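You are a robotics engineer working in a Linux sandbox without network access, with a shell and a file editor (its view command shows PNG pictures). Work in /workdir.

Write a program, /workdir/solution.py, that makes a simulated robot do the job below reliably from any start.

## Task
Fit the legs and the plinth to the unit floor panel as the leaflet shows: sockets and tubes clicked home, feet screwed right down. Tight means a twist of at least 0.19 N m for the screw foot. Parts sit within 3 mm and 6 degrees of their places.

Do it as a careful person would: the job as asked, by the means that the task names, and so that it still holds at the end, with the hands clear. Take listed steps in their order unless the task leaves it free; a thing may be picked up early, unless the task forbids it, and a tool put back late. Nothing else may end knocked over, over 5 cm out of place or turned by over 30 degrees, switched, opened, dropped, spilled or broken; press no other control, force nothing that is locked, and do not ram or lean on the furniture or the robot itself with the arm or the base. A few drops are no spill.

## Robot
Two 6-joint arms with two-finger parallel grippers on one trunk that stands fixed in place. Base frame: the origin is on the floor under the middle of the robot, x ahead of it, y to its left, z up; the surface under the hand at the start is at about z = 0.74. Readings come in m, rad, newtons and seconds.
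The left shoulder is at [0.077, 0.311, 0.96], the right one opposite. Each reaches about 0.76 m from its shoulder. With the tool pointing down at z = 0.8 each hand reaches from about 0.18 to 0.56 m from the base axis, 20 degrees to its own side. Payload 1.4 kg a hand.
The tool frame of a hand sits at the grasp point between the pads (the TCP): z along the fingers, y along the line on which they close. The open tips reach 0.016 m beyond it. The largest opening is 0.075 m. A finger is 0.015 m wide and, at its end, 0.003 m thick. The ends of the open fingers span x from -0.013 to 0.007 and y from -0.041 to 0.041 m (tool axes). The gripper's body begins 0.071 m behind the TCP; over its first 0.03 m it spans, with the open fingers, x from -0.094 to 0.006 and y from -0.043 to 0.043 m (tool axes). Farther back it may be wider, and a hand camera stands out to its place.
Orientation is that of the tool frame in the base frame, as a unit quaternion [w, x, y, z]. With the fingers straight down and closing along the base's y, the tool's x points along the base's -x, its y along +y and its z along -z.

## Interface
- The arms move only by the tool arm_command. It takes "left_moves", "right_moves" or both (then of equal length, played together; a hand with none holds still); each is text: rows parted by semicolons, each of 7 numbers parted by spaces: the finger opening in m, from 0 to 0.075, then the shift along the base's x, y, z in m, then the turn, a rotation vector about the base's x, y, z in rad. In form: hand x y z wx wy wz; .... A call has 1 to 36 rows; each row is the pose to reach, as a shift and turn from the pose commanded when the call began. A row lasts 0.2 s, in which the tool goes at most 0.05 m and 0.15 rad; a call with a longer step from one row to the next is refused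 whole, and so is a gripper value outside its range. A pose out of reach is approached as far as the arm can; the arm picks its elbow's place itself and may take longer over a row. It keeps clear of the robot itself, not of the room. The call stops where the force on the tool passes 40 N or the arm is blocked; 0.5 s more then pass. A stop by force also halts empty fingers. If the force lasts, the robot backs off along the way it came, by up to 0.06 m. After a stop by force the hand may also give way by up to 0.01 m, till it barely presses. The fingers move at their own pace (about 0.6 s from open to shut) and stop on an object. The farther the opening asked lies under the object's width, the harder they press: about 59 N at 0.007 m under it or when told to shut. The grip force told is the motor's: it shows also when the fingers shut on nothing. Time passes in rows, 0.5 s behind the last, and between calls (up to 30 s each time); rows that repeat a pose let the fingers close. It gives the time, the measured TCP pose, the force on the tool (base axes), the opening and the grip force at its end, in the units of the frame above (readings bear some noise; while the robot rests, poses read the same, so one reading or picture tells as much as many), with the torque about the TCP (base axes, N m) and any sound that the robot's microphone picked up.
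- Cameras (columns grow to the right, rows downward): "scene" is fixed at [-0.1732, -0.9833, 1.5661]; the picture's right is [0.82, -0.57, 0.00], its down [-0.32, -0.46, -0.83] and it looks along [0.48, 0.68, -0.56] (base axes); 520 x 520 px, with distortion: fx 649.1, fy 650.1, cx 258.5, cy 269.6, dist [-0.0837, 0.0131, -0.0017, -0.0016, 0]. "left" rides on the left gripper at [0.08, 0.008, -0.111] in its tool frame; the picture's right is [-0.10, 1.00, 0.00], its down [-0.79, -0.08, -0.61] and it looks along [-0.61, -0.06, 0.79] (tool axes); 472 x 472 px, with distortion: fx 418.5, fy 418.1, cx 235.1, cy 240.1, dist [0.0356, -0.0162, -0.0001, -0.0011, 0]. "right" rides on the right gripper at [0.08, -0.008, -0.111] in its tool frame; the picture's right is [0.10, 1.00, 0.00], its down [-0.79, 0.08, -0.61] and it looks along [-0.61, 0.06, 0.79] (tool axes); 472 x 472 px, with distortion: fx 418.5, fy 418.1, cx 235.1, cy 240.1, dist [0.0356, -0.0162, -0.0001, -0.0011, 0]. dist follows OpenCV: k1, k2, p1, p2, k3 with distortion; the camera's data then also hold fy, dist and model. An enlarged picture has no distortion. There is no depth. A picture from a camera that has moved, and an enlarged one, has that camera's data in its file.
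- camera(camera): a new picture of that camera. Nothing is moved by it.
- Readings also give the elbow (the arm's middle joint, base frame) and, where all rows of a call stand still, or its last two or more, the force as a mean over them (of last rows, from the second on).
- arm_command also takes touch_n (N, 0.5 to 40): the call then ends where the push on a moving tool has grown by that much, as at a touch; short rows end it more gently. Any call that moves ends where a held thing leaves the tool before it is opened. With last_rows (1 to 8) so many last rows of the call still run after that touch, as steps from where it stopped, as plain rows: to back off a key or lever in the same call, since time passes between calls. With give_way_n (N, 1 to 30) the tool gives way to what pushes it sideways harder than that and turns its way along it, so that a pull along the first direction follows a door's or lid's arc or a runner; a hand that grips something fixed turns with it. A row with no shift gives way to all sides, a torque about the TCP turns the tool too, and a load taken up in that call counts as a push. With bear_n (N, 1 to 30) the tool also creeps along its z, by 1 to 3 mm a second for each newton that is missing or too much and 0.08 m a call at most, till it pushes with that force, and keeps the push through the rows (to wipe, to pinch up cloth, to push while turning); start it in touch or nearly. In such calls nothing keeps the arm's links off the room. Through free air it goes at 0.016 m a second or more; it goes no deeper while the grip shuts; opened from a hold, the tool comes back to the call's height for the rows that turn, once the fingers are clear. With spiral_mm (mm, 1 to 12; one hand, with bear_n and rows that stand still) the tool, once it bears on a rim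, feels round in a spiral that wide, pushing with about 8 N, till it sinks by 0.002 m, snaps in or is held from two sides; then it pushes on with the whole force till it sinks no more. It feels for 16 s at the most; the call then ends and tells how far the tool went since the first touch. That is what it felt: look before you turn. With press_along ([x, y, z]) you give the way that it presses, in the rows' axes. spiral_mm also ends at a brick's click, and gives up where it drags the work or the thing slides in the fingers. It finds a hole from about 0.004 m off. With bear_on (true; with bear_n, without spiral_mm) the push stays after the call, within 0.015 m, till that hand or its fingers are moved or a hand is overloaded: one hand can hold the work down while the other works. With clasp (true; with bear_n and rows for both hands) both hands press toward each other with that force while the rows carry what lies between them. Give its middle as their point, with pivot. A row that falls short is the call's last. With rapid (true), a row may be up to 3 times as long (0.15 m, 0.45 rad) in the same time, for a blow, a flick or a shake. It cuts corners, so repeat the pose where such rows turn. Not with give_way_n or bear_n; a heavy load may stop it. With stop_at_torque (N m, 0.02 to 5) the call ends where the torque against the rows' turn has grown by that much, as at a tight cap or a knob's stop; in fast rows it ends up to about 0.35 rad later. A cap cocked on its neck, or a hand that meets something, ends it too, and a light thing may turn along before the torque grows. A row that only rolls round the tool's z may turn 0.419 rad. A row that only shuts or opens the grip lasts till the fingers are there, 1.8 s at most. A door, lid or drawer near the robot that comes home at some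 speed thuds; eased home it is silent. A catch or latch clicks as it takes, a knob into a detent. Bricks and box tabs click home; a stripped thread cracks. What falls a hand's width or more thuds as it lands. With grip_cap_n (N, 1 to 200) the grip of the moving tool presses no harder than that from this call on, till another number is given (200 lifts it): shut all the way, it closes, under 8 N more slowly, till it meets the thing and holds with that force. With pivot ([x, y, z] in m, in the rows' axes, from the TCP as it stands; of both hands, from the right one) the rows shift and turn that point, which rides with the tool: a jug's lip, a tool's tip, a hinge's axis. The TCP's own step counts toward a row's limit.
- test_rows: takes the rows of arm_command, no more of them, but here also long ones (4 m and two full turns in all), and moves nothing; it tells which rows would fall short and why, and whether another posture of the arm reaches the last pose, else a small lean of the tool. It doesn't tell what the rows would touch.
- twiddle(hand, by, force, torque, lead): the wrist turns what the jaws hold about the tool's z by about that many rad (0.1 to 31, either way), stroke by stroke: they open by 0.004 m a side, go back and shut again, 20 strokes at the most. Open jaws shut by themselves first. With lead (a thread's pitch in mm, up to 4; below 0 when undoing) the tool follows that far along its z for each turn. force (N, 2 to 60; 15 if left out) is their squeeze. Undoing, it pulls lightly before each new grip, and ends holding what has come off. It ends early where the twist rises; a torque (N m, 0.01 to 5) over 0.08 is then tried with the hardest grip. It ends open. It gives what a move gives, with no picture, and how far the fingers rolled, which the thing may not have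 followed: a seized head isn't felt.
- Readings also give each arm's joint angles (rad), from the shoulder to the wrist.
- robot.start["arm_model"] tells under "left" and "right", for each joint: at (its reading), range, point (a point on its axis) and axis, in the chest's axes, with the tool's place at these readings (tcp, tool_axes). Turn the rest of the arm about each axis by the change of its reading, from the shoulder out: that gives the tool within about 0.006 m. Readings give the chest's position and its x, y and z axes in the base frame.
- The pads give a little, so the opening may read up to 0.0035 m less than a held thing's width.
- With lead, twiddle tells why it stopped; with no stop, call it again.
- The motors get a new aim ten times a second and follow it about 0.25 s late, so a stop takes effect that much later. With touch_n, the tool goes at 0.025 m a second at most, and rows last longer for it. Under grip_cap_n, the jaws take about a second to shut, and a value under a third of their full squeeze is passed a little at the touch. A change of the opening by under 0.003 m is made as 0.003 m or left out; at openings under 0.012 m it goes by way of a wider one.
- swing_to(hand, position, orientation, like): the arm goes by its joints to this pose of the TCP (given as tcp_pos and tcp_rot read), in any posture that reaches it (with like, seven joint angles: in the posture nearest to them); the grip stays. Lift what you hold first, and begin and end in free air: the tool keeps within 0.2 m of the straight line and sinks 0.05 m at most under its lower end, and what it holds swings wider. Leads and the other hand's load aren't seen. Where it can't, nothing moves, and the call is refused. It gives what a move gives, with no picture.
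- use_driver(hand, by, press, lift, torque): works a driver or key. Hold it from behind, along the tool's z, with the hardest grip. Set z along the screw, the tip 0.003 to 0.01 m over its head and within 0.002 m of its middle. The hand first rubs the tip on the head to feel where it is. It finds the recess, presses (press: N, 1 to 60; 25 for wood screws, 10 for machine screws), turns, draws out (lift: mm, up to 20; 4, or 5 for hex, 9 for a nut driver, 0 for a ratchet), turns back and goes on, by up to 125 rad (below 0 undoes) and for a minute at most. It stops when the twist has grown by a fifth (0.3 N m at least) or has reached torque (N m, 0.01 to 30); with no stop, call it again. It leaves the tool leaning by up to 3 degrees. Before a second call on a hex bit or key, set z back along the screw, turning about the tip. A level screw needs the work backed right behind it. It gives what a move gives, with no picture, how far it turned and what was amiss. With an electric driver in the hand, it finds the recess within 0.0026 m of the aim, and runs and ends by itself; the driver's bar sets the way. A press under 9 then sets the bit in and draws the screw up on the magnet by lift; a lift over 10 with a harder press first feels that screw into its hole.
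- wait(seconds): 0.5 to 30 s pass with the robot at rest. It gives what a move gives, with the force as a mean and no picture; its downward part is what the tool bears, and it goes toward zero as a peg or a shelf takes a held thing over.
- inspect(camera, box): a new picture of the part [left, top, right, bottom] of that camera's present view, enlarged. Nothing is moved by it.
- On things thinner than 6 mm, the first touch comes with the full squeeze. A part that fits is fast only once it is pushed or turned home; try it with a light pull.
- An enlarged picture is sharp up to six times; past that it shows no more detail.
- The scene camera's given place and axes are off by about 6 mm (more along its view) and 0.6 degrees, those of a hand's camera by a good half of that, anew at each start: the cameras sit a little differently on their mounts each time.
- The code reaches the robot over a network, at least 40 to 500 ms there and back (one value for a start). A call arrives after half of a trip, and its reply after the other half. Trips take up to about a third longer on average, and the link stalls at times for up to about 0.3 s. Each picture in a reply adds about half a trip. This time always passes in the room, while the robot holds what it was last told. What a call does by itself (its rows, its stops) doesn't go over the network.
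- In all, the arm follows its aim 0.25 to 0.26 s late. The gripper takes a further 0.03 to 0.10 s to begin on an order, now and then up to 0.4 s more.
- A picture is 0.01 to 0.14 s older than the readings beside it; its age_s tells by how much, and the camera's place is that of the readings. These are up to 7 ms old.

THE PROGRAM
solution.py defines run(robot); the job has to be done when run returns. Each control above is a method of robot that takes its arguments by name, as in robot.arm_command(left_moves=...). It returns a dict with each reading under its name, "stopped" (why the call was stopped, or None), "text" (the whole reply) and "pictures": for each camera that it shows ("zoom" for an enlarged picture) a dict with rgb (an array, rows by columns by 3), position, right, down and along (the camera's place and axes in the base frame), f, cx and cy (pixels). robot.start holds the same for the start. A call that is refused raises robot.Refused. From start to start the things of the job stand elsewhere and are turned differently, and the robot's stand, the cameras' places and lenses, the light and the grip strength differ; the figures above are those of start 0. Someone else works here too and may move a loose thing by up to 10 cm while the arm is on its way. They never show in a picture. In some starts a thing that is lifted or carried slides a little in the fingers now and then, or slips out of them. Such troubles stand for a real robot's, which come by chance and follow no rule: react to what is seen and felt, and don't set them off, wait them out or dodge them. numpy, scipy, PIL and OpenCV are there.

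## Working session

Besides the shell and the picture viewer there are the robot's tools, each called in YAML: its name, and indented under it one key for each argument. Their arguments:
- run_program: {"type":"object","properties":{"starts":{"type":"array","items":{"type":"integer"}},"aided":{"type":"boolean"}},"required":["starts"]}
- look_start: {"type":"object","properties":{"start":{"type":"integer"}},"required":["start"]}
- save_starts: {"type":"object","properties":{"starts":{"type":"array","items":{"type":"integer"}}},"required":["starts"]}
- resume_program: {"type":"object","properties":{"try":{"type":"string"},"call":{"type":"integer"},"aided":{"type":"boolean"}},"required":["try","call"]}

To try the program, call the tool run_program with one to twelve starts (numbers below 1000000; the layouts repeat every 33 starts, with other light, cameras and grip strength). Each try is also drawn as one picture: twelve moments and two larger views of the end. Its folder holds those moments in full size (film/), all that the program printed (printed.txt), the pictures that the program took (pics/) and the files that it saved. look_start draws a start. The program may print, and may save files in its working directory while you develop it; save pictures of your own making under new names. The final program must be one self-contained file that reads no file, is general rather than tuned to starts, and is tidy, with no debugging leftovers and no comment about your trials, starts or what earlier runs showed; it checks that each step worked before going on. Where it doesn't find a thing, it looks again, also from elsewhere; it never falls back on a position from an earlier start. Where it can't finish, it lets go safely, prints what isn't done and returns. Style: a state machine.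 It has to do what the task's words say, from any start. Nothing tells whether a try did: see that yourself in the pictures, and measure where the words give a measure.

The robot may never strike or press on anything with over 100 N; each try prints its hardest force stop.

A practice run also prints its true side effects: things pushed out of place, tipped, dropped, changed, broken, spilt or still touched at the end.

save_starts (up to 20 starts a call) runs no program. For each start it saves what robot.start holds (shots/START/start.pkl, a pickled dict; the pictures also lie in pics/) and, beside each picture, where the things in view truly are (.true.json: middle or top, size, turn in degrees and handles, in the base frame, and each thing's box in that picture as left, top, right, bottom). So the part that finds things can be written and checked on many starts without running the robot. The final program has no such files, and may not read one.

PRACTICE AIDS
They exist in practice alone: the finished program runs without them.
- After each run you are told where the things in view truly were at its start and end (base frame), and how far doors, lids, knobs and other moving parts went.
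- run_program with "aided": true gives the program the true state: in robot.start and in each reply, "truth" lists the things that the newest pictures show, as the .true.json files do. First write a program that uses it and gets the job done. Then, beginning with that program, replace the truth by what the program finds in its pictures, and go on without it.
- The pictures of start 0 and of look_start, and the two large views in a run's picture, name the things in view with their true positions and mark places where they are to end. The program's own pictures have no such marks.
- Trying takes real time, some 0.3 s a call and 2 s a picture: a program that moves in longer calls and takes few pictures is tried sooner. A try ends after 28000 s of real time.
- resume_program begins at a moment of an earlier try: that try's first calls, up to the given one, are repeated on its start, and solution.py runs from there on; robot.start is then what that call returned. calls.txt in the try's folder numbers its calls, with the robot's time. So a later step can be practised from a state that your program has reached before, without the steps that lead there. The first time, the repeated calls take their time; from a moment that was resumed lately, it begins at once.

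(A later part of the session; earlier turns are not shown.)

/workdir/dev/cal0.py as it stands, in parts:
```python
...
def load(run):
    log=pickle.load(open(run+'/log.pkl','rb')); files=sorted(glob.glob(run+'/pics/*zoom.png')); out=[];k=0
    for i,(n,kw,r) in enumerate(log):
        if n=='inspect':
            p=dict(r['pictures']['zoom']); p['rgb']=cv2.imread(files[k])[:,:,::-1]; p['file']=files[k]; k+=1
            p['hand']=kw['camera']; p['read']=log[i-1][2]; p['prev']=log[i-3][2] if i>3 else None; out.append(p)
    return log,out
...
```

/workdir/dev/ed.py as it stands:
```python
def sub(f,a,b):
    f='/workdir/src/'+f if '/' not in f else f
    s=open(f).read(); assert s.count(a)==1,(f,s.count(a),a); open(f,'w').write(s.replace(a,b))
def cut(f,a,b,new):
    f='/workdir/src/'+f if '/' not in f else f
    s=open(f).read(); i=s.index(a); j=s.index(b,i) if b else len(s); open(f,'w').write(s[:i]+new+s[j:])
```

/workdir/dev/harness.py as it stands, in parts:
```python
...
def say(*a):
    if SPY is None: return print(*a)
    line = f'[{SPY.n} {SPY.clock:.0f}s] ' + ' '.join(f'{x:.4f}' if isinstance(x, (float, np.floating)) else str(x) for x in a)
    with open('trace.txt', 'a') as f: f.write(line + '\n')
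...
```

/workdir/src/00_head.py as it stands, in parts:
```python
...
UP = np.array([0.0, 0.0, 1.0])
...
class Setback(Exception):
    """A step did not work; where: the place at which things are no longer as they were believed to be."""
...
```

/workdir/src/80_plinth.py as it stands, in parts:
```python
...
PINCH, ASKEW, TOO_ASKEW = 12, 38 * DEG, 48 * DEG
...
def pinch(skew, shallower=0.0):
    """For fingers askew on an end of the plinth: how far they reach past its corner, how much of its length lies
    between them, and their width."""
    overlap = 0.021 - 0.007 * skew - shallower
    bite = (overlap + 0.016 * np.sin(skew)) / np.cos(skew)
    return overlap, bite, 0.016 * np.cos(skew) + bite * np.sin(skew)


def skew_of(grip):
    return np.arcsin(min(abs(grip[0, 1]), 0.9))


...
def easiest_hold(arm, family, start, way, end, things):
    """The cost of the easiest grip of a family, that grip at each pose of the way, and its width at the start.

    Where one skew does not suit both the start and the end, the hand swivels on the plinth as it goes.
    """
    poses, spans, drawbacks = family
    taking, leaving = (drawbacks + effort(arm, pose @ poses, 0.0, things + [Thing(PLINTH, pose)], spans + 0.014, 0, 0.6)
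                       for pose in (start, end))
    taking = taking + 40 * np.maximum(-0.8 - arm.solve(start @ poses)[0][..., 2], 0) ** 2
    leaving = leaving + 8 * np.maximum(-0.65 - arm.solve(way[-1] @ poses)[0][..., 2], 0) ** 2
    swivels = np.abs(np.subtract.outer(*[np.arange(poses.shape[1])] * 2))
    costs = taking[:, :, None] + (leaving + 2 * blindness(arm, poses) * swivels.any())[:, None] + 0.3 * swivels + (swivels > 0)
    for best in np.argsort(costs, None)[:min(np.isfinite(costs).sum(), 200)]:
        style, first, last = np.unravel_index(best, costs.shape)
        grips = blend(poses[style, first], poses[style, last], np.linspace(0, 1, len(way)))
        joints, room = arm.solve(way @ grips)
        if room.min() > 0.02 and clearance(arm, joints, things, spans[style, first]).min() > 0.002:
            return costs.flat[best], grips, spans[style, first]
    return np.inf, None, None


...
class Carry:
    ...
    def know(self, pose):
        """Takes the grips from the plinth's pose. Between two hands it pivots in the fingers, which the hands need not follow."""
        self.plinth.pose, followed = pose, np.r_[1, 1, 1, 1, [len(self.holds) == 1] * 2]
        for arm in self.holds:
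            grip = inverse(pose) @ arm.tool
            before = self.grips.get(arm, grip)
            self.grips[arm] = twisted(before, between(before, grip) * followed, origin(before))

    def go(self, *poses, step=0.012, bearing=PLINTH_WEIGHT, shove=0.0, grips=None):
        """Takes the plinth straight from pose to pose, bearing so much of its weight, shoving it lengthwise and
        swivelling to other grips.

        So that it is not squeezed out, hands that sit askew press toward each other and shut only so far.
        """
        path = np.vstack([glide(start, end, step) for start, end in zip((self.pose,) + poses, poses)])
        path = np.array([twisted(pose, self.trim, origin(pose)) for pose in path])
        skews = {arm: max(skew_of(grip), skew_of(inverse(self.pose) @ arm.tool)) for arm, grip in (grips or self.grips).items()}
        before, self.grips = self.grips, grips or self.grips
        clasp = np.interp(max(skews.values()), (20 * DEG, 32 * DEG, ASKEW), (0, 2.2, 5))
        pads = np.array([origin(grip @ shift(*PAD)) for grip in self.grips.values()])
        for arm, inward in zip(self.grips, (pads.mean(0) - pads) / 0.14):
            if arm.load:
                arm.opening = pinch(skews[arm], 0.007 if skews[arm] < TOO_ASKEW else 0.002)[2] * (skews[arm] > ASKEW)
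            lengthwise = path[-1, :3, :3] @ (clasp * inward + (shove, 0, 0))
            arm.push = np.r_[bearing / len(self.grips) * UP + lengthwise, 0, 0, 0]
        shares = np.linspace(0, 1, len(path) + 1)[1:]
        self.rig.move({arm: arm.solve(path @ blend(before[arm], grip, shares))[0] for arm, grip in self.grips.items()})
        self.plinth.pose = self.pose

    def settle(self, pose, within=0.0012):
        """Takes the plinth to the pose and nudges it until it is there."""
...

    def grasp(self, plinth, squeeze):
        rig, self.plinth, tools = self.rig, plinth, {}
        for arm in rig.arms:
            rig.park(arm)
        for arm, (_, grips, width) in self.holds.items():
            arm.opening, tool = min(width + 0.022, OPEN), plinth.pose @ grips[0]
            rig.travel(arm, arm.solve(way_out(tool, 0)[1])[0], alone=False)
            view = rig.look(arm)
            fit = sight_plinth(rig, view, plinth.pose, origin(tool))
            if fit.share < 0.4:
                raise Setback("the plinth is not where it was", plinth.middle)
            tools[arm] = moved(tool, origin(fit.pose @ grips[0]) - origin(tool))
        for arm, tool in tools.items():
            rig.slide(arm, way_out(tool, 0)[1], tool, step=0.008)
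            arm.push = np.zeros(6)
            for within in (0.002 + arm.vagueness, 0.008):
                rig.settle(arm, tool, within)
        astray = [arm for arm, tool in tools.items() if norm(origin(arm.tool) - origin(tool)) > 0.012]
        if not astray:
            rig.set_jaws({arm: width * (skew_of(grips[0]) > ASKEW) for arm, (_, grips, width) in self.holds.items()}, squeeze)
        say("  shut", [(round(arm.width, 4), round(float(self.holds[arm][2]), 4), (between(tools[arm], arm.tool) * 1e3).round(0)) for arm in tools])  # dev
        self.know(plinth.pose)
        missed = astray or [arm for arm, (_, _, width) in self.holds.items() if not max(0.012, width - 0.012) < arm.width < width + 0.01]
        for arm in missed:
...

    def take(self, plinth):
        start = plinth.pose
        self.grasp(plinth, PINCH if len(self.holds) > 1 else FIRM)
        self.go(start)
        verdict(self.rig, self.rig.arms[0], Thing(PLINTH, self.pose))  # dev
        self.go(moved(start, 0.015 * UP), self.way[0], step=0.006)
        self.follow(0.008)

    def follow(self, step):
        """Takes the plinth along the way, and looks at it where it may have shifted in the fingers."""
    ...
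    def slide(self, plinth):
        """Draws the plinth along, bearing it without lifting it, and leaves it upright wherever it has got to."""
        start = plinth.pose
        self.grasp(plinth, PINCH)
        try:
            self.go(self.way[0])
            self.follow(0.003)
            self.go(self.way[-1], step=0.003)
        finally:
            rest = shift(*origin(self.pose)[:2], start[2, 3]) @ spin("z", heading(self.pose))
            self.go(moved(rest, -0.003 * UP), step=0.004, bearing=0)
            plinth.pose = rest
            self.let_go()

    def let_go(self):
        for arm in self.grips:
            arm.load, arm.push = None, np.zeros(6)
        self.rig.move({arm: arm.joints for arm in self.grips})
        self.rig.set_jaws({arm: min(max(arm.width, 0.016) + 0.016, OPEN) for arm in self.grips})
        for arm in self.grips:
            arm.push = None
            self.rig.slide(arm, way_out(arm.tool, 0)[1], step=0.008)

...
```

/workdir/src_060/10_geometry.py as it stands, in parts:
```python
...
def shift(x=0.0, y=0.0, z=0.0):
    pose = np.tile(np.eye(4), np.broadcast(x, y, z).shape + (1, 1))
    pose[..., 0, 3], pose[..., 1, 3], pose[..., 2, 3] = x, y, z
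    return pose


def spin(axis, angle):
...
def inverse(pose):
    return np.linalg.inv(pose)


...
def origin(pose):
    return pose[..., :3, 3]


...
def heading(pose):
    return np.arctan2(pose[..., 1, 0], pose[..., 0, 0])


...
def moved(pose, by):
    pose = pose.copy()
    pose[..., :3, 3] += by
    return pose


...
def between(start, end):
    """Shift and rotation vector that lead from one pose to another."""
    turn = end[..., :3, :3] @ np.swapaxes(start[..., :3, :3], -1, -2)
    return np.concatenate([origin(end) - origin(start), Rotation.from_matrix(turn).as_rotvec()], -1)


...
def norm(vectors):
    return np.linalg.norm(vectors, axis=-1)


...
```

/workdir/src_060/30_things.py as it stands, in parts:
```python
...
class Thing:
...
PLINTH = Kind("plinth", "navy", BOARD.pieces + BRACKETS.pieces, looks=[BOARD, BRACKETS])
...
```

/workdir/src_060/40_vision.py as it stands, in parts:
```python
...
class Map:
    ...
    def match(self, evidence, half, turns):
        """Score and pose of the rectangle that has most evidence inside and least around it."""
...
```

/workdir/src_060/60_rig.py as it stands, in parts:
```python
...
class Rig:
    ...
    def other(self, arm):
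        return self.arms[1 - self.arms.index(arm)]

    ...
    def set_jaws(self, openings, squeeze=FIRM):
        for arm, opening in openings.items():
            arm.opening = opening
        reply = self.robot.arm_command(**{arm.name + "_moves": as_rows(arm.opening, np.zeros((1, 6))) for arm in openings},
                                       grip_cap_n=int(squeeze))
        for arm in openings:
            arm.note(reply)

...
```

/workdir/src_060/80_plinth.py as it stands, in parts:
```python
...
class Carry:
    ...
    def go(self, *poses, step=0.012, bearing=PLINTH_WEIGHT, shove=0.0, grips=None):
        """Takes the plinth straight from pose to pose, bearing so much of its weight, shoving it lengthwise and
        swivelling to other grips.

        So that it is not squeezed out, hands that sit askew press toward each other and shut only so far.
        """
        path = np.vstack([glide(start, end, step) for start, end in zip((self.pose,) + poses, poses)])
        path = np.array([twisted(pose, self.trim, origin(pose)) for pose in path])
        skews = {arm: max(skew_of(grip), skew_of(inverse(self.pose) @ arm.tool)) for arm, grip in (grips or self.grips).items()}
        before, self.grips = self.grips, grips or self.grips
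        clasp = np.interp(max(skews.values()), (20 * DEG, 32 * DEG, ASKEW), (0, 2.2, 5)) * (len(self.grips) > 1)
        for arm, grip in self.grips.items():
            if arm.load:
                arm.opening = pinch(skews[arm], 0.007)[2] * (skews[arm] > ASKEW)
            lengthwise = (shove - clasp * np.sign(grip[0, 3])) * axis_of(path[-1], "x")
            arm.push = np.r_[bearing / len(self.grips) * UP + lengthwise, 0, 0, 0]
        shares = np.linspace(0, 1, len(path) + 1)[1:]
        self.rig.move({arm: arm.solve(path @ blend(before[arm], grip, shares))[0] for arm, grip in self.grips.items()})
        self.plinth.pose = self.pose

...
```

run_program:
  starts: [64,97,130,163,196,229,48,81,114,180,36,217]
  aided: true

```text
start 64: the program ran to its end; ended at 352 s after 150 calls; force stops 0; side effects: none; picture: runs/063_start64/film.png
truly, at the start (base frame, m): unit floor panel middle [0.549, -0.106, 0.749], turned -90.0 degrees; plinth clip middle [0.389, 0.01, 0.748], turned 164.0 degrees; plinth clip middle [0.408, -0.586, 0.748], turned -81.0 degrees; short navy plinth middle [0.738, -0.044, 0.805], turned -84.0 degrees; leg socket middle [0.555, 0.328, 0.758], turned 135.0 degrees; leg tube middle [0.376, 0.139, 0.756], turned 84.0 degrees; screw foot middle [0.422, 0.331, 0.76], turned 54.0 degrees; leg socket middle [0.524, -0.313, 0.768], turned -97.0 degrees; leg tube middle [0.379, -0.302, 0.756], turned -14.0 degrees; screw foot middle [0.75, -0.411, 0.76], turned -62.0 degrees; leg socket middle [0.484, 0.101, 0.759], turned -59.0 degrees; leg tube middle [0.395, 0.199, 0.79], turned -76.0 degrees; screw foot middle [0.698, 0.209, 0.76], turned -162.0 degrees; leg socket middle [0.513, -0.4, 0.768], turned -97.0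 degrees; leg tube middle [0.389, -0.436, 0.756], turned -82.0 degrees; screw foot middle [0.372, -0.198, 0.76], turned 154.0 degrees
truly, at the end (base frame, m): unit floor panel middle [0.549, -0.106, 0.749], turned -90.0 degrees; plinth clip middle [0.389, 0.01, 0.748], turned 164.0 degrees; plinth clip middle [0.408, -0.586, 0.748], turned -81.0 degrees; short navy plinth middle [0.708, -0.087, 0.805], turned -79.0 degrees; leg socket middle [0.555, 0.328, 0.758], turned 135.0 degrees; screw foot middle [0.422, 0.331, 0.76], turned 54.0 degrees; leg socket middle [0.524, -0.313, 0.768], turned -97.0 degrees; leg tube middle [0.379, -0.302, 0.756], turned -14.0 degrees; screw foot middle [0.75, -0.411, 0.76], turned -62.0 degrees; leg socket middle [0.484, 0.101, 0.759], turned -59.0 degrees; leg tube middle [0.395, 0.199, 0.79], turned -76.0 degrees; screw foot middle [0.698, 0.209, 0.76], turned -162.0 degrees; leg socket middle [0.513, -0.4, 0.768], turned -97.0 degrees; leg tube middle [0.389, -0.436, 0.756], turned -82.0 degrees; screw foot middle [0.372, -0.198, 0.76], turned 154.0 degrees; leg parts holder middle [0.584, 0.145, 0.751], turned -92.0 degrees
take_plinth: a part slipped out of the right hand

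start 97: the program ran to its end; ended at 320 s after 152 calls; force stops 0; side effects: none; picture: runs/063_start97/film.png
truly, at the start (base frame, m): unit floor panel middle [0.549, -0.106, 0.749], turned -90.0 degrees; plinth clip middle [0.389, 0.01, 0.748], turned 164.0 degrees; plinth clip middle [0.408, -0.586, 0.748], turned -81.0 degrees; short navy plinth middle [0.738, -0.044, 0.805], turned -84.0 degrees; leg socket middle [0.555, 0.328, 0.758], turned 135.0 degrees; leg tube middle [0.376, 0.139, 0.756], turned 84.0 degrees; screw foot middle [0.422, 0.331, 0.76], turned 54.0 degrees; leg socket middle [0.524, -0.313, 0.768], turned -97.0 degrees; leg tube middle [0.379, -0.302, 0.756], turned -14.0 degrees; screw foot middle [0.75, -0.411, 0.76], turned -62.0 degrees; leg socket middle [0.484, 0.101, 0.759], turned -59.0 degrees; leg tube middle [0.395, 0.199, 0.79], turned -76.0 degrees; screw foot middle [0.698, 0.209, 0.76], turned -162.0 degrees; leg socket middle [0.513, -0.4, 0.768], turned -97.0 degrees; leg tube middle [0.389, -0.436, 0.756], turned -82.0 degrees; screw foot middle [0.372, -0.198, 0.76], turned 154.0 degrees
truly, at the end (base frame, m): unit floor panel middle [0.549, -0.106, 0.749], turned -90.0 degrees; plinth clip middle [0.408, -0.586, 0.748], turned -81.0 degrees; short navy plinth middle [0.727, -0.096, 0.805], turned -72.0 degrees; leg tube middle [0.376, 0.139, 0.756], turned 84.0 degrees; screw foot middle [0.422, 0.331, 0.76], turned 54.0 degrees; leg socket middle [0.524, -0.313, 0.768], turned -97.0 degrees; leg tube middle [0.379, -0.302, 0.756], turned -14.0 degrees; screw foot middle [0.75, -0.411, 0.76], turned -62.0 degrees; leg tube middle [0.395, 0.199, 0.79], turned -76.0 degrees; screw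 foot middle [0.698, 0.209, 0.76], turned -162.0 degrees; leg socket middle [0.513, -0.4, 0.768], turned -97.0 degrees; leg tube middle [0.389, -0.436, 0.756], turned -82.0 degrees; screw foot middle [0.372, -0.198, 0.76], turned 154.0 degrees; leg parts holder middle [0.584, 0.145, 0.751], turned -92.0 degrees; plinth holder middle [0.729, -0.059, 0.754], turned -72.0 degrees; leg parts holder middle [0.562, -0.362, 0.751], turned -97.0 degrees
take_plinth: a part slipped out of the right hand

start 130: the program ran to its end; ended at 352 s after 150 calls; force stops 0; side effects: none; picture: runs/063_start130/film.png
truly, at the start (base frame, m): unit floor panel middle [0.549, -0.106, 0.749], turned -90.0 degrees; plinth clip middle [0.389, 0.01, 0.748], turned 164.0 degrees; plinth clip middle [0.408, -0.586, 0.748], turned -81.0 degrees; short navy plinth middle [0.738, -0.044, 0.805], turned -84.0 degrees; leg socket middle [0.555, 0.328, 0.758], turned 135.0 degrees; leg tube middle [0.376, 0.139, 0.756], turned 84.0 degrees; leg socket middle [0.524, -0.313, 0.768], turned -97.0 degrees; leg tube middle [0.379, -0.302, 0.756], turned -14.0 degrees; screw foot middle [0.75, -0.411, 0.76], turned -62.0 degrees; leg socket middle [0.484, 0.101, 0.759], turned -59.0 degrees; leg tube middle [0.395, 0.199, 0.79], turned -76.0 degrees; screw foot middle [0.698, 0.209, 0.76], turned -162.0 degrees; leg socket middle [0.513, -0.4, 0.768], turned -97.0 degrees; leg tube middle [0.389, -0.436, 0.756], turned -82.0 degrees; screw foot middle [0.372, -0.198, 0.76], turned 154.0 degrees; leg parts holder middle [0.584, 0.145, 0.751], turned -92.0 degrees
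truly, at the end (base frame, m): unit floor panel middle [0.549, -0.106, 0.749], turned -90.0 degrees; plinth clip middle [0.389, 0.01, 0.748], turned 164.0 degrees; plinth clip middle [0.408, -0.586, 0.748], turned -81.0 degrees; short navy plinth middle [0.75, -0.023, 0.805], turned -113.0 degrees; leg socket middle [0.555, 0.328, 0.758], turned 135.0 degrees; leg tube middle [0.376, 0.139, 0.756], turned 84.0 degrees; screw foot middle [0.422, 0.331, 0.76], turned 54.0 degrees; leg socket middle [0.524, -0.313, 0.768], turned -97.0 degrees; leg tube middle [0.379, -0.302, 0.756], turned -14.0 degrees; screw foot middle [0.75, -0.411, 0.76], turned -62.0 degrees; leg socket middle [0.484, 0.101, 0.759], turned -59.0 degrees; leg tube middle [0.395, 0.199, 0.79], turned -76.0 degrees; screw foot middle [0.698, 0.209, 0.76], turned -162.0 degrees; leg socket middle [0.513, -0.4, 0.768], turned -97.0 degrees; leg tube middle [0.389, -0.436, 0.756], turned -82.0 degrees; screw foot middle [0.372, -0.198, 0.76], turned 154.0 degrees
in dev_run
    try: body(SPY)
         ~~~~^^^^^
  File "solution.py", line 2937, in body
    look_at_plinth(rig, rig.loose(PLINTH)[0]); job.state = 'take_plinth'
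    ~~~~~~~~~~~~~~^^^^^^^^^^^^^^^^^^^^^^^^^^^
  File "solution.py", line 2140, in look_at_plinth
    relocate(rig, rig.peer(points, (0.3, 0.42), axis_of(plinth.pose, "y")), plinth)
    ~~~~~~~~^^^^^^^^^^^^^^^^^^^^^^^^^^^^^^^^^^^^^^^^^^^^^^^^^^^^^^^^^^^^^^^^^^^^^^^
  File "solution.py", line 1560, in relocate
    raise Setback(f"the {part.kind.name} is not where it was", part.middle)
<run_path>.Setback: the plinth is not where it was

start 163: the program ran to its end; ended at 370 s after 183 calls; force stops 0; side effects: leg plinth is still touched; picture: runs/063_start163/film.png
truly, at the start (base frame, m): unit floor panel middle [0.549, -0.106, 0.749], turned -90.0 degrees; plinth clip middle [0.389, 0.01, 0.748], turned 164.0 degrees; plinth clip middle [0.408, -0.586, 0.748], turned -81.0 degrees; short navy plinth middle [0.738, -0.044, 0.805], turned -84.0 degrees; leg socket middle [0.555, 0.328, 0.758], turned 135.0 degrees; leg tube middle [0.376, 0.139, 0.756], turned 84.0 degrees; screw foot middle [0.422, 0.331, 0.76], turned 54.0 degrees; leg socket middle [0.524, -0.313, 0.768], turned -97.0 degrees; leg tube middle [0.379, -0.302, 0.756], turned -14.0 degrees; screw foot middle [0.75, -0.411, 0.76], turned -62.0 degrees; leg socket middle [0.484, 0.101, 0.759], turned -59.0 degrees; leg tube middle [0.395, 0.199, 0.79], turned -76.0 degrees; screw foot middle [0.698, 0.209, 0.76], turned -162.0 degrees; leg socket middle [0.513, -0.4, 0.768], turned -97.0 degrees; leg tube middle [0.389, -0.436, 0.756], turned -82.0 degrees; screw foot middle [0.372, -0.198, 0.76], turned 154.0 degrees
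truly, at the end (base frame, m): unit floor panel middle [0.549, -0.106, 0.749], turned -90.0 degrees; plinth clip middle [0.389, 0.01, 0.748], turned 164.0 degrees; plinth clip middle [0.408, -0.586, 0.748], turned -81.0 degrees; short navy plinth middle [0.651, -0.106, 0.842], turned -90.0 degrees; leg socket middle [0.555, 0.328, 0.758], turned 135.0 degrees; leg tube middle [0.376, 0.139, 0.756], turned 84.0 degrees; screw foot middle [0.422, 0.331, 0.76], turned 54.0 degrees; leg socket middle [0.524, -0.313, 0.768], turned -97.0 degrees; leg tube middle [0.379, -0.302, 0.756], turned -14.0 degrees; screw foot middle [0.75, -0.411, 0.76], turned -62.0 degrees; leg socket middle [0.484, 0.101, 0.759], turned -59.0 degrees; leg tube middle [0.395, 0.199, 0.79], turned -76.0 degrees; screw foot middle [0.698, 0.209, 0.76], turned -162.0 degrees; leg socket middle [0.513, -0.4, 0.768], turned -97.0 degrees; leg tube middle [0.389, -0.436, 0.756], turned -82.0 degrees; screw foot middle [0.372, -0.198, 0.76], turned 154.0 degrees

start 196: the program ran to its end; ended at 412 s after 180 calls; force stops 0; side effects: none; picture: runs/063_start196/film.png
truly, at the start (base frame, m): unit floor panel middle [0.549, -0.106, 0.749], turned -90.0 degrees; plinth clip middle [0.389, 0.01, 0.748], turned 164.0 degrees; plinth clip middle [0.408, -0.586, 0.748], turned -81.0 degrees; short navy plinth middle [0.738, -0.044, 0.805], turned -84.0 degrees; leg socket middle [0.555, 0.328, 0.758], turned 135.0 degrees; leg tube middle [0.376, 0.139, 0.756], turned 84.0 degrees; screw foot middle [0.422, 0.331, 0.76], turned 54.0 degrees; leg socket middle [0.524, -0.313, 0.768], turned -97.0 degrees; leg tube middle [0.379, -0.302, 0.756], turned -14.0 degrees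; screw foot middle [0.75, -0.411, 0.76], turned -62.0 degrees; leg socket middle [0.484, 0.101, 0.759], turned -59.0 degrees; leg tube middle [0.395, 0.199, 0.79], turned -76.0 degrees; screw foot middle [0.698, 0.209, 0.76], turned -162.0 degrees; leg socket middle [0.513, -0.4, 0.768], turned -97.0 degrees; leg tube middle [0.389, -0.436, 0.756], turned -82.0 degrees; screw foot middle [0.372, -0.198, 0.76], turned 154.0 degrees
truly, at the end (base frame, m): unit floor panel middle [0.549, -0.106, 0.749], turned -90.0 degrees; plinth clip middle [0.389, 0.01, 0.748], turned 164.0 degrees; plinth clip middle [0.408, -0.586, 0.748], turned -81.0 degrees; short navy plinth middle [0.736, -0.065, 0.805], turned -57.0 degrees; leg socket middle [0.555, 0.328, 0.758], turned 135.0 degrees; leg tube middle [0.376, 0.139, 0.756], turned 84.0 degrees; screw foot middle [0.422, 0.331, 0.76], turned 54.0 degrees; leg socket middle [0.524, -0.313, 0.768], turned -97.0 degrees; leg tube middle [0.379, -0.302, 0.756], turned -14.0 degrees; screw foot middle [0.75, -0.411, 0.76], turned -62.0 degrees; leg socket middle [0.476, 0.105, 0.759], turned -58.0 degrees; leg tube middle [0.395, 0.199, 0.79], turned -76.0 degrees; screw foot middle [0.698, 0.209, 0.76], turned -162.0 degrees; leg socket middle [0.513, -0.4, 0.768], turned -97.0 degrees; leg tube middle [0.389, -0.436, 0.756], turned -82.0 degrees; screw foot middle [0.372, -0.198, 0.76], turned 154.0 degrees
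take_plinth: a part slipped out of the right hand

start 229: the program ran to its end; ended at 374 s after 184 calls; force stops 0; side effects: leg plinth is still touched; picture: runs/063_start229/film.png
truly, at the start (base frame, m): unit floor panel middle [0.549, -0.106, 0.749], turned -90.0 degrees; plinth clip middle [0.389, 0.01, 0.748], turned 164.0 degrees; plinth clip middle [0.408, -0.586, 0.748], turned -81.0 degrees; short navy plinth middle [0.738, -0.044, 0.805], turned -84.0 degrees; leg socket middle [0.555, 0.328, 0.758], turned 135.0 degrees; leg tube middle [0.376, 0.139, 0.756], turned 84.0 degrees; screw foot middle [0.422, 0.331, 0.76], turned 54.0 degrees; leg socket middle [0.524, -0.313, 0.768], turned -97.0 degrees; leg tube middle [0.379, -0.302, 0.756], turned -14.0 degrees; screw foot middle [0.75, -0.411, 0.76], turned -62.0 degrees; leg socket middle [0.484, 0.101, 0.759], turned -59.0 degrees; leg tube middle [0.395, 0.199, 0.79], turned -76.0 degrees; screw foot middle [0.698, 0.209, 0.76], turned -162.0 degrees; leg socket middle [0.513, -0.4, 0.768], turned -97.0 degrees; leg tube middle [0.389, -0.436, 0.756], turned -82.0 degrees; screw foot middle [0.372, -0.198, 0.76], turned 154.0 degrees
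truly, at the end (base frame, m): unit floor panel middle [0.549, -0.106, 0.749], turned -90.0 degrees; plinth clip middle [0.389, 0.01, 0.748], turned 164.0 degrees; plinth clip middle [0.408, -0.586, 0.748], turned -81.0 degrees; short navy plinth middle [0.649, -0.106, 0.844], turned -90.0 degrees; leg socket middle [0.555, 0.328, 0.758], turned 135.0 degrees; leg tube middle [0.376, 0.139, 0.756], turned 84.0 degrees; screw foot middle [0.422, 0.331, 0.76], turned 54.0 degrees; leg socket middle [0.524, -0.313, 0.768], turned -97.0 degrees; leg tube middle [0.379, -0.302, 0.756], turned -14.0 degrees; screw foot middle [0.75, -0.411, 0.76], turned -62.0 degrees; leg socket middle [0.484, 0.101, 0.759], turned -59.0 degrees; leg tube middle [0.395, 0.199, 0.79], turned -76.0 degrees; screw foot middle [0.698, 0.209, 0.76], turned -162.0 degrees; leg socket middle [0.513, -0.4, 0.768], turned -97.0 degrees; leg tube middle [0.389, -0.436, 0.756], turned -82.0 degrees; screw foot middle [0.372, -0.198, 0.76], turned 154.0 degrees

start 48: the program ran to its end; ended at 358 s after 148 calls; force stops 0; side effects: none; picture: runs/063_start48/film.png
truly, at the start (base frame, m): unit floor panel middle [0.495, -0.1, 0.749], turned -90.0 degrees; plinth clip middle [0.39, 0.401, 0.748], turned 53.0 degrees; plinth clip middle [0.47, -0.524, 0.748], turned 94.0 degrees; short navy plinth middle [0.758, -0.09, 0.8], turned -86.0 degrees; leg tube middle [0.352, 0.111, 0.756], turned 38.0 degrees; screw foot middle [0.605, 0.321, 0.76], turned -165.0 degrees; leg socket middle [0.48, -0.321, 0.768], turned -90.0 degrees; leg tube middle [0.323, -0.166, 0.756], turned 83.0 degrees; screw foot middle [0.386, -0.442, 0.76], turned -84.0 degrees; leg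 socket middle [0.427, 0.11, 0.759], turned 4.0 degrees; leg tube middle [0.41, 0.251, 0.756], turned 71.0 degrees; screw foot middle [0.675, 0.151, 0.76], turned 148.0 degrees; leg socket middle [0.48, -0.409, 0.768], turned -90.0 degrees; leg tube middle [0.34, -0.333, 0.756], turned 120.0 degrees; screw foot middle [0.681, -0.418, 0.76], turned 61.0 degrees; leg parts holder middle [0.524, -0.365, 0.751], turned -90.0 degrees
truly, at the end (base frame, m): unit floor panel middle [0.495, -0.1, 0.749], turned -90.0 degrees; plinth clip middle [0.39, 0.401, 0.748], turned 53.0 degrees; plinth clip middle [0.47, -0.524, 0.748], turned 94.0 degrees; short navy plinth middle [0.769, -0.056, 0.8], turned -101.0 degrees; leg socket middle [0.502, 0.291, 0.758], turned 89.0 degrees; leg tube middle [0.352, 0.111, 0.756], turned 38.0 degrees; screw foot middle [0.605, 0.321, 0.76], turned -165.0 degrees; leg socket middle [0.48, -0.321, 0.768], turned -90.0 degrees; leg tube middle [0.323, -0.166, 0.756], turned 83.0 degrees; screw foot middle [0.386, -0.442, 0.76], turned -84.0 degrees; leg socket middle [0.427, 0.11, 0.759], turned 4.0 degrees; leg tube middle [0.41, 0.251, 0.756], turned 71.0 degrees; screw foot middle [0.68, 0.156, 0.76], turned 138.0 degrees; leg socket middle [0.48, -0.409, 0.768], turned -90.0 degrees; leg tube middle [0.34, -0.333, 0.756], turned 120.0 degrees; screw foot middle [0.681, -0.418, 0.76], turned 61.0 degrees
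take_plinth: a part slipped out of the left hand

start 81: the program ran to its end; ended at 354 s after 183 calls; force stops 0; side effects: leg plinth is still touched; picture: runs/063_start81/film.png
truly, at the start (base frame, m): unit floor panel middle [0.495, -0.1, 0.749], turned -90.0 degrees; plinth clip middle [0.39, 0.401, 0.748], turned 53.0 degrees; plinth clip middle [0.47, -0.524, 0.748], turned 94.0 degrees; short navy plinth middle [0.758, -0.09, 0.8], turned -86.0 degrees; leg socket middle [0.502, 0.291, 0.758], turned 89.0 degrees; leg tube middle [0.352, 0.111, 0.756], turned 38.0 degrees; screw foot middle [0.605, 0.321, 0.76], turned -165.0 degrees; leg socket middle [0.48, -0.321, 0.768], turned -90.0 degrees; leg tube middle [0.323, -0.166, 0.756], turned 83.0 degrees; screw foot middle [0.386, -0.442, 0.76], turned -84.0 degrees; leg socket middle [0.427, 0.11, 0.759], turned 4.0 degrees; leg tube middle [0.41, 0.251, 0.756], turned 71.0 degrees; screw foot middle [0.675, 0.151, 0.76], turned 148.0 degrees; leg socket middle [0.48, -0.409, 0.768], turned -90.0 degrees; leg tube middle [0.34, -0.333, 0.756], turned 120.0 degrees; screw foot middle [0.681, -0.418, 0.76], turned 61.0 degrees
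truly, at the end (base frame, m): unit floor panel middle [0.495, -0.1, 0.749], turned -90.0 degrees; plinth clip middle [0.39, 0.401, 0.748], turned 53.0 degrees; plinth clip middle [0.47, -0.524, 0.748], turned 94.0 degrees; short navy plinth middle [0.594, -0.102, 0.842], turned -90.0 degrees; leg socket middle [0.502, 0.291, 0.758], turned 89.0 degrees; leg tube middle [0.352, 0.111, 0.756], turned 38.0 degrees; screw foot middle [0.605, 0.321, 0.76], turned -165.0 degrees; leg socket middle [0.48, -0.321, 0.768], turned -90.0 degrees; leg tube middle [0.323, -0.166, 0.756], turned 83.0 degrees; screw foot middle [0.386, -0.442, 0.76], turned -84.0 degrees; leg socket middle [0.427, 0.11, 0.759], turned 4.0 degrees; leg tube middle [0.41, 0.251, 0.756], turned 71.0 degrees; screw foot middle [0.675, 0.151, 0.76], turned 148.0 degrees; leg socket middle [0.48, -0.409, 0.768], turned -90.0 degrees; leg tube middle [0.34, -0.333, 0.756], turned 120.0 degrees; screw foot middle [0.681, -0.418, 0.76], turned 61.0 degrees

start 114: the program ran to its end; ended at 303 s after 145 calls; force stops 0; side effects: none; picture: runs/063_start114/film.png
truly, at the start (base frame, m): unit floor panel middle [0.495, -0.1, 0.749], turned -90.0 degrees; plinth clip middle [0.39, 0.401, 0.748], turned 53.0 degrees; plinth clip middle [0.47, -0.524, 0.748], turned 94.0 degrees; short navy plinth middle [0.758, -0.09, 0.8], turned -86.0 degrees; leg socket middle [0.502, 0.291, 0.758], turned 89.0 degrees; leg tube middle [0.352, 0.111, 0.756], turned 38.0 degrees; screw foot middle [0.605, 0.321, 0.76], turned -165.0 degrees; leg socket middle [0.48, -0.321, 0.768], turned -90.0 degrees; leg tube middle [0.323, -0.166, 0.756], turned 83.0 degrees; screw foot middle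 [0.386, -0.442, 0.76], turned -84.0 degrees; leg tube middle [0.41, 0.251, 0.756], turned 71.0 degrees; screw foot middle [0.675, 0.151, 0.76], turned 148.0 degrees; leg socket middle [0.48, -0.409, 0.768], turned -90.0 degrees; leg tube middle [0.34, -0.333, 0.756], turned 120.0 degrees; screw foot middle [0.681, -0.418, 0.76], turned 61.0 degrees; leg parts holder middle [0.524, -0.365, 0.751], turned -90.0 degrees
truly, at the end (base frame, m): unit floor panel middle [0.495, -0.1, 0.749], turned -90.0 degrees; plinth clip middle [0.39, 0.401, 0.748], turned 53.0 degrees; plinth clip middle [0.47, -0.524, 0.748], turned 94.0 degrees; short navy plinth middle [0.737, -0.066, 0.8], turned -95.0 degrees; leg socket middle [0.502, 0.291, 0.758], turned 89.0 degrees; screw foot middle [0.605, 0.321, 0.76], turned -165.0 degrees; leg socket middle [0.48, -0.321, 0.768], turned -90.0 degrees; leg tube middle [0.323, -0.166, 0.756], turned 83.0 degrees; screw foot middle [0.386, -0.442, 0.76], turned -84.0 degrees; leg socket middle [0.427, 0.11, 0.759], turned 4.0 degrees; leg tube middle [0.41, 0.251, 0.756], turned 71.0 degrees; screw foot middle [0.675, 0.151, 0.76], turned 148.0 degrees; leg socket middle [0.48, -0.409, 0.768], turned -90.0 degrees; leg tube middle [0.34, -0.333, 0.756], turned 120.0 degrees; screw foot middle [0.681, -0.418, 0.76], turned 61.0 degrees; leg parts holder middle [0.525, 0.165, 0.751], turned -90.0 degrees
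take_plinth: a part slipped out of the left hand

start 180: the program ran to its end; ended at 331 s after 146 calls; force stops 0; side effects: none; picture: runs/063_start180/film.png
truly, at the start (base frame, m): unit floor panel middle [0.495, -0.1, 0.749], turned -90.0 degrees; plinth clip middle [0.39, 0.401, 0.748], turned 53.0 degrees; plinth clip middle [0.47, -0.524, 0.748], turned 94.0 degrees; short navy plinth middle [0.758, -0.09, 0.8], turned -86.0 degrees; leg socket middle [0.502, 0.291, 0.758], turned 89.0 degrees; leg tube middle [0.352, 0.111, 0.756], turned 38.0 degrees; screw foot middle [0.605, 0.321, 0.76], turned -165.0 degrees; leg socket middle [0.48, -0.321, 0.768], turned -90.0 degrees; leg tube middle [0.323, -0.166, 0.756], turned 83.0 degrees; screw foot middle [0.386, -0.442, 0.76], turned -84.0 degrees; leg socket middle [0.427, 0.11, 0.759], turned 4.0 degrees; leg tube middle [0.41, 0.251, 0.756], turned 71.0 degrees; screw foot middle [0.675, 0.151, 0.76], turned 148.0 degrees; leg socket middle [0.48, -0.409, 0.768], turned -90.0 degrees; leg tube middle [0.34, -0.333, 0.756], turned 120.0 degrees; screw foot middle [0.681, -0.418, 0.76], turned 61.0 degrees
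truly, at the end (base frame, m): unit floor panel middle [0.495, -0.1, 0.749], turned -90.0 degrees; plinth clip middle [0.47, -0.524, 0.748], turned 94.0 degrees; short navy plinth middle [0.736, -0.078, 0.8], turned -87.0 degrees; leg socket middle [0.502, 0.291, 0.758], turned 89.0 degrees; leg tube middle [0.352, 0.111, 0.756], turned 38.0 degrees; screw foot middle [0.605, 0.321, 0.76], turned -165.0 degrees; leg socket middle [0.48, -0.321, 0.768], turned -90.0 degrees; leg tube middle [0.323, -0.166, 0.756], turned 83.0 degrees; screw foot middle [0.386, -0.442, 0.76], turned -84.0 degrees; leg socket middle [0.427, 0.11, 0.759], turned 4.0 degrees; leg tube middle [0.41, 0.251, 0.756], turned 71.0 degrees; screw foot middle [0.675, 0.151, 0.76], turned 148.0 degrees; leg socket middle [0.48, -0.409, 0.768], turned -90.0 degrees; leg tube middle [0.34, -0.333, 0.756], turned 120.0 degrees; screw foot middle [0.681, -0.418, 0.76], turned 61.0 degrees; leg parts holder middle [0.525, 0.165, 0.751], turned -90.0 degrees
take_plinth: a part slipped out of the left hand

start 36: the program ran to its end; ended at 430 s after 184 calls; force stops 0; side effects: leg plinth is still touched; picture: runs/063_start36/film.png
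truly, at the start (base frame, m): unit floor panel middle [0.424, -0.099, 0.749], turned -93.0 degrees; plinth clip middle [0.325, 0.371, 0.748], turned -79.0 degrees; plinth clip middle [0.357, -0.484, 0.748], turned 1.0 degrees; short navy plinth middle [0.652, -0.041, 0.805], turned -69.0 degrees; leg socket middle [0.431, 0.209, 0.768], turned -90.0 degrees; leg tube middle [0.319, 0.116, 0.756], turned 125.0 degrees; screw foot middle [0.55, 0.286, 0.76], turned -179.0 degrees; leg socket middle [0.431, -0.321, 0.768], turned -90.0 degrees; leg tube middle [0.308, -0.317, 0.756], turned 141.0 degrees; screw foot middle [0.615, -0.498, 0.76], turned 36.0 degrees; leg socket middle [0.431, 0.121, 0.768], turned -90.0 degrees; leg tube middle [0.318, 0.227, 0.756], turned 140.0 degrees; screw foot middle [0.413, 0.325, 0.76], turned 82.0 degrees; leg tube middle [0.324, -0.371, 0.756], turned 147.0 degrees; screw foot middle [0.673, -0.356, 0.76], turned -62.0 degrees; leg parts holder middle [0.475, 0.165, 0.751], turned -90.0 degrees
truly, at the end (base frame, m): unit floor panel middle [0.424, -0.099, 0.749], turned -93.0 degrees; plinth clip middle [0.325, 0.371, 0.748], turned -79.0 degrees; plinth clip middle [0.357, -0.484, 0.748], turned 1.0 degrees; short navy plinth middle [0.522, -0.097, 0.84], turned -92.0 degrees; leg socket middle [0.431, 0.209, 0.768], turned -90.0 degrees; leg tube middle [0.319, 0.116, 0.756], turned 125.0 degrees; screw foot middle [0.55, 0.286, 0.76], turned -179.0 degrees; leg socket middle [0.431, -0.321, 0.768], turned -90.0 degrees; leg tube middle [0.308, -0.317, 0.756], turned 141.0 degrees; screw foot middle [0.615, -0.498, 0.76], turned 36.0 degrees; leg socket middle [0.431, 0.121, 0.768], turned -90.0 degrees; leg tube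 middle [0.318, 0.227, 0.756], turned 140.0 degrees; screw foot middle [0.413, 0.325, 0.76], turned 82.0 degrees; leg socket middle [0.454, -0.488, 0.758], turned 88.0 degrees; leg tube middle [0.324, -0.371, 0.756], turned 147.0 degrees; screw foot middle [0.673, -0.356, 0.76], turned -62.0 degrees

start 217: the program ran to its end; ended at 278 s after 152 calls; force stops 0; side effects: leg plinth is still touched; picture: runs/063_start217/film.png
truly, at the start (base frame, m): unit floor panel middle [0.545, -0.05, 0.749], turned -90.0 degrees; plinth clip middle [0.558, 0.403, 0.748], turned 74.0 degrees; plinth clip middle [0.415, -0.537, 0.748], turned -121.0 degrees; short navy plinth middle [0.711, -0.035, 0.805], turned -85.0 degrees; leg socket middle [0.54, 0.312, 0.759], turned -170.0 degrees; screw foot middle [0.748, 0.226, 0.76], turned 138.0 degrees; leg socket middle [0.54, -0.254, 0.768], turned -91.0 degrees; leg tube middle [0.386, -0.212, 0.756], turned 93.0 degrees; screw foot middle [0.792, -0.301, 0.76], turned -13.0 degrees; leg socket middle [0.531, 0.171, 0.768], turned -90.0 degrees; leg tube middle [0.397, 0.243, 0.756], turned 71.0 degrees; screw foot middle [0.38, -0.034, 0.76], turned -74.0 degrees; leg socket middle [0.54, -0.504, 0.758], turned 61.0 degrees; leg tube middle [0.411, -0.371, 0.756], turned 69.0 degrees; screw foot middle [0.454, -0.255, 0.76], turned 80.0 degrees; leg parts holder middle [0.583, -0.298, 0.751], turned -91.0 degrees
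truly, at the end (base frame, m): unit floor panel middle [0.545, -0.05, 0.749], turned -90.0 degrees; plinth clip middle [0.558, 0.403, 0.748], turned 74.0 degrees; plinth clip middle [0.415, -0.537, 0.748], turned -121.0 degrees; short navy plinth middle [0.64, -0.051, 0.839], turned -90.0 degrees; leg socket middle [0.54, 0.312, 0.759], turned -170.0 degrees; leg tube middle [0.443, 0.139, 0.79], turned 169.0 degrees; screw foot middle [0.748, 0.226, 0.76], turned 138.0 degrees; leg socket middle [0.54, -0.254, 0.768], turned -91.0 degrees; leg tube middle [0.386, -0.212, 0.756], turned 93.0 degrees; screw foot middle [0.792, -0.301, 0.76], turned -13.0 degrees; leg socket middle [0.531, 0.171, 0.768], turned -90.0 degrees; leg tube middle [0.397, 0.243, 0.756], turned 71.0 degrees; screw foot middle [0.38, -0.034, 0.76], turned -74.0 degrees; leg socket middle [0.54, -0.504, 0.758], turned 61.0 degrees; leg tube middle [0.411, -0.371, 0.756], turned 69.0 degrees; screw foot middle [0.454, -0.255, 0.76], turned 80.0 degrees
```

```bash
cd /workdir && cat > /tmp/t15.py <<'EOF'
import pickle,sys,re,numpy as np
for r in sys.argv[2:]:
    T=open(f'/workdir/runs/{r}/trace.txt').read().splitlines(); L=pickle.load(open(f'/workdir/runs/{r}/log.pkl','rb'))
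    c=[l for l in T if 'CARRY' in l][0]; s=[l for l in T if ' shut [' in l][0]
    n=int(re.match(r'\[(\d+)',s).group(1)); print(r[9:], *re.findall(r'h0\S+ t\d+ m\S+',c)); k=0
    for i in range(n,len(L)):
        name,kw,d=L[i-1]
        if name!='arm_command': continue
        t=[t for t in d.get('truth') or [] if 'navy' in t['name']]
        print(' ',i,*[f"{h[0]} {float(kw[h+'_moves'].split()[0])*1e3:.0f}>{d[h+'_gripper_width']*1e3:.0f}/{d[h+'_gripper_force']:.0f} z{d[h+'_tcp_pos'][2]*1e3:.0f} F{d[h+'_force'][1]:.0f}" for h in('right','left')], round(np.linalg.norm(np.subtract(d['left_tcp_pos'],d['right_tcp_pos']))*1e3), *(t and [round(v*1e3) for v in t[0]['centre']]+[round(t[0]['yaw']),t[0]['tilt']]), (d['stopped'] or '')[15:19], 'OOR'*('out of reach' in d['text']))
        k+=1
        if k>=int(sys.argv[1]): break
EOF
python3 /tmp/t15.py 6 063_start{64,97,130,196,48,114,180,163}
```

```text
64 h0.111 t76 m50>30 h0.086 t68 m40>40
  126 r 43>42/0 z845 F1 l 34>35/4 z814 F-0 281 742 -46 805 -83 0 1 (l 
  127 r 43>43/0 z846 F-2 l 34>36/0 z814 F0 283 743 -54 805 -80 1 1 (l 
  128 r 44>43/2 z849 F-6 l 28>30/14 z816 F2 278 743 -54 805 -80 0  
  129 r 45>45/8 z868 F-5 l 28>30/10 z812 F3 274 740 -61 809 -78 3  OOR
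  132 r 45>44/0 z867 F0 l 28>28/1 z834 F0 231 712 -79 808 -84 4 16 ( 
  135 r 0>5/0 z869 F1 l 28>28/1 z832 F3 228 709 -87 805 -81 0  
97 h0.111 t76 m50>30 h0.086 t68 m40>40
  126 r 43>43/2 z849 F-1 l 34>35/5 z815 F3 279 740 -44 805 -84 2  
  127 r 43>34/4 z849 F-1 l 34>36/6 z815 F2 287 741 -35 805 -86 0 1 (r 
  128 r 40>41/14 z855 F-7 l 30>31/7 z818 F8 278 744 -50 806 -82 0  
  129 r 43>43/2 z852 F-4 l 29>30/9 z819 F2 280 731 -58 805 -82 1  
  132 r 40>40/0 z866 F-0 l 29>32/0 z818 F1 284 720 -70 807 -79 1 5 (l 
  135 r 39>40/0 z870 F-0 l 29>29/0 z856 F1 208 729 -96 805 -72 1  
130 h0.111 t76 m50>30 h0.086 t68 m40>40
  126 r 43>44/15 z848 F-2 l 34>36/15 z817 F3 277 742 -45 805 -84 1  
  127 r 43>42/4 z848 F-2 l 34>36/4 z818 F2 278 740 -42 805 -86 1 3 (r 
  128 r 41>42/13 z849 F-7 l 29>32/11 z820 F5 275 742 -41 805 -87 0  
  129 r 31>37/8 z847 F-1 l 30>30/0 z832 F1 289 736 -50 805 -92 2 9 (l 
  132 r 0>19/9 z851 F-1 l 39>40/0 z866 F1 200 755 1 807 -113 4 6 (r 
  135 r 0>16/11 z853 F2 l 29>28/0 z857 F-1 227 750 -18 806 -114 2  
196 h0.110 t80 m50>30 h0.086 t68 m40>40
  126 r 43>44/0 z848 F0 l 34>35/0 z814 F-0 288 742 -53 805 -81 1 1 (l 
  127 r 43>43/7 z848 F-4 l 34>35/3 z817 F4 273 738 -53 805 -79 0  
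  128 r 43>43/7 z852 F-5 l 28>34/10 z821 F2 272 738 -53 807 -79 0  
  129 r 43>42/2 z854 F-3 l 28>33/11 z819 F1 273 723 -52 805 -79 2  
  132 r 31>34/10 z863 F-4 l 28>32/11 z820 F3 276 694 -39 810 -80 3  
  135 r 29>31/10 z886 F-6 l 28>33/16 z822 F8 279 709 -54 820 -83 8  
48 h0.109 t84 m55>30 h0.111 t76 m55>35
  128 r 48>50/8 z842 F-2 l 48>49/0 z844 F2 265 770 -83 801 -89 3  
  129 r 48>43/20 z843 F-1 l 48>50/2 z846 F2 260 770 -66 801 -94 2 3 (r 
  130 r 45>44/2 z838 F-2 l 56>55/0 z864 F1 243 776 -75 801 -96 3  
  131 r 41>41/0 z862 F-0 l 47>46/0 z874 F-5 195 769 -57 800 -100 4  
  134 r 33>34/0 z862 F-0 l 30>31/0 z876 F2 198 769 -56 800 -101 0  
  137 r 0>0/42 z863 F-1 l 0>0/44 z872 F2 214 769 -56 800 -101 0  
114 h0.097 t80 m55>30 h0.111 t76 m55>35
  130 r 48>49/0 z830 F0 l 48>50/7 z854 F1 267 763 -88 801 -86 6  
  131 r 48>50/2 z831 F-5 l 48>50/6 z855 F8 259 763 -88 801 -86 6  
  132 r 47>47/3 z833 F-4 l 45>48/14 z856 F6 260 762 -90 801 -86 6  
  133 r 48>47/1 z836 F-1 l 44>43/2 z853 F1 273 754 -89 800 -86 1 6 (l 
  136 r 43>42/0 z858 F-0 l 33>31/0 z883 F0 229 731 -75 799 -89 11 11 ( 
  139 r 0>0/0 z885 F1 l 28>27/0 z910 F3 184 737 -66 800 -95 0  
180 h0.110 t80 m55>30 h0.111 t76 m55>35
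  127 r 48>49/0 z839 F-1 l 48>50/2 z843 F2 268 758 -89 800 -86 0  
  128 r 48>49/2 z840 F-5 l 48>50/3 z844 F10 260 759 -90 800 -86 0  
  129 r 46>47/6 z842 F-5 l 46>49/10 z846 F1 264 757 -90 800 -86 0  
  130 r 46>46/0 z862 F1 l 45>45/0 z885 F1 222 737 -78 800 -87 1 7 (l 
  133 r 29>28/0 z885 F1 l 30>30/0 z908 F-5 176 736 -78 800 -87 0  
  136 r 0>0/28 z890 F0 l 0>0/0 z905 F2 199 736 -78 800 -87 0  
163 h0.111 t76 m50>30 h0.086 t68 m40>40
  126 r 43>44/8 z847 F-2 l 34>35/13 z814 F4 279 739 -45 805 -84 0  
  127 r 43>44/8 z846 F-7 l 34>35/12 z814 F7 273 739 -45 805 -84 1  
  128 r 41>44/9 z848 F-6 l 29>35/13 z818 F4 274 739 -45 805 -84 1  
  129 r 41>41/3 z855 F-1 l 29>33/8 z816 F0 281 721 -52 806 -84 1 7 (r 
  132 r 30>37/9 z861 F-5 l 29>32/12 z815 F2 280 713 -50 807 -85 2  
  135 r 28>32/10 z866 F-6 l 29>32/11 z816 F2 283 698 -53 810 -86 3  
```

```bash
cd /workdir && export OMP_NUM_THREADS=1; python3 - <<'EOF'
exec(open('dev/ed.py').read())
f='80_plinth.py'
sub(f,"taking + 40 * np.maximum(-0.8 -","taking + 15 * np.maximum(-0.85 -")
sub(f,"pinch(skews[arm], 0.007 if skews[arm] < TOO_ASKEW else 0.002)","pinch(skews[arm], 0.007)")
sub(f,"(pads.mean(0) - pads) / 0.14","(pads.mean(0) - pads) / 0.13")
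sub(f,"""        self.plinth.pose = self.pose

    def settle""","""        if any(norm(origin(arm.tool - self.pose @ grip)) > 0.018 for arm, grip in self.grips.items()):
            self.let_go()
            raise Setback("a hand slid off the plinth", self.plinth.middle)
        self.plinth.pose = self.pose

    def settle""")
cut(f,"            for within in (0.002 + arm.vagueness, 0.008):","    def take(self",'''            for within in (0.002, 0.006):
                rig.settle(arm, tool, within)
        missed = [arm for arm, tool in tools.items() if norm(origin(arm.tool - tool)) > 0.012]
        if not missed:
            rig.set_jaws({arm: (width + 0.008) * (skew_of(grips[0]) > ASKEW) for arm, (_, grips, width) in self.holds.items()}, squeeze)
            missed = [arm for arm, (_, _, width) in self.holds.items()
                      if not arm.opening and not max(0.012, width - 0.012) < arm.width < width + 0.01]
        say("  shut", [(round(arm.width, 4), round(float(self.holds[arm][2]), 4), (between(tools[arm], arm.tool) * 1e3).round(0)) for arm in tools])  # dev
        self.know(start)
        for arm in missed:
            arm.failures.append(tools[arm])
        if missed:
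            self.let_go()
            raise Setback("the plinth was missed", plinth.middle)
        self.go(start, bearing=0)
        say("  clasped", [(round(arm.width, 4), (between(tools[arm], arm.tool) * 1e3).round(0)) for arm in tools])  # dev
        for arm in tools:
            arm.load, arm.held_width = Thing(PLINTH, inverse(self.grips[arm])), 0.016
        if any(arm.opening for arm in tools):
            self.go(start, bearing=0)

''')
sub(f,"""    def grasp(self, plinth, squeeze):
        rig, self.plinth, tools = self.rig, plinth, {}""",'''    def grasp(self, plinth, squeeze):
        """Takes hold of the plinth. Hands that sit askew shut only once they press toward each other."""
        rig, self.plinth, start, tools = self.rig, plinth, plinth.pose, {}''')
cut(f,"""        try:
            self.go(self.way[0])""","    def let_go","""        self.go(self.way[0])
        self.follow(0.003)
        self.go(self.way[-1], step=0.003)
        rest = shift(*origin(self.pose)[:2], start[2, 3]) @ spin("z", heading(self.pose))
        self.go(moved(rest, -0.003 * UP), step=0.004, bearing=0)
        plinth.pose = rest
        self.let_go()

""")
EOF
sed -n '/    def go(self/,/    def settle/p' src/80_plinth.py
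```

```text
    def go(self, *poses, step=0.012, bearing=PLINTH_WEIGHT, shove=0.0, grips=None):
        """Takes the plinth straight from pose to pose, bearing so much of its weight, shoving it lengthwise and
        swivelling to other grips.

        So that it is not squeezed out, hands that sit askew press toward each other and shut only so far.
        """
        path = np.vstack([glide(start, end, step) for start, end in zip((self.pose,) + poses, poses)])
        path = np.array([twisted(pose, self.trim, origin(pose)) for pose in path])
        skews = {arm: max(skew_of(grip), skew_of(inverse(self.pose) @ arm.tool)) for arm, grip in (grips or self.grips).items()}
        before, self.grips = self.grips, grips or self.grips
        clasp = np.interp(max(skews.values()), (20 * DEG, 32 * DEG, ASKEW), (0, 2.2, 5))
        pads = np.array([origin(grip @ shift(*PAD)) for grip in self.grips.values()])
        for arm, inward in zip(self.grips, (pads.mean(0) - pads) / 0.13):
            if arm.load:
                arm.opening = pinch(skews[arm], 0.007)[2] * (skews[arm] > ASKEW)
            lengthwise = path[-1, :3, :3] @ (clasp * inward + (shove, 0, 0))
            arm.push = np.r_[bearing / len(self.grips) * UP + lengthwise, 0, 0, 0]
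        shares = np.linspace(0, 1, len(path) + 1)[1:]
        self.rig.move({arm: arm.solve(path @ blend(before[arm], grip, shares))[0] for arm, grip in self.grips.items()})
        if any(norm(origin(arm.tool - self.pose @ grip)) > 0.018 for arm, grip in self.grips.items()):
            self.let_go()
            raise Setback("a hand slid off the plinth", self.plinth.middle)
        self.plinth.pose = self.pose

    def settle(self, pose, within=0.0012):
```

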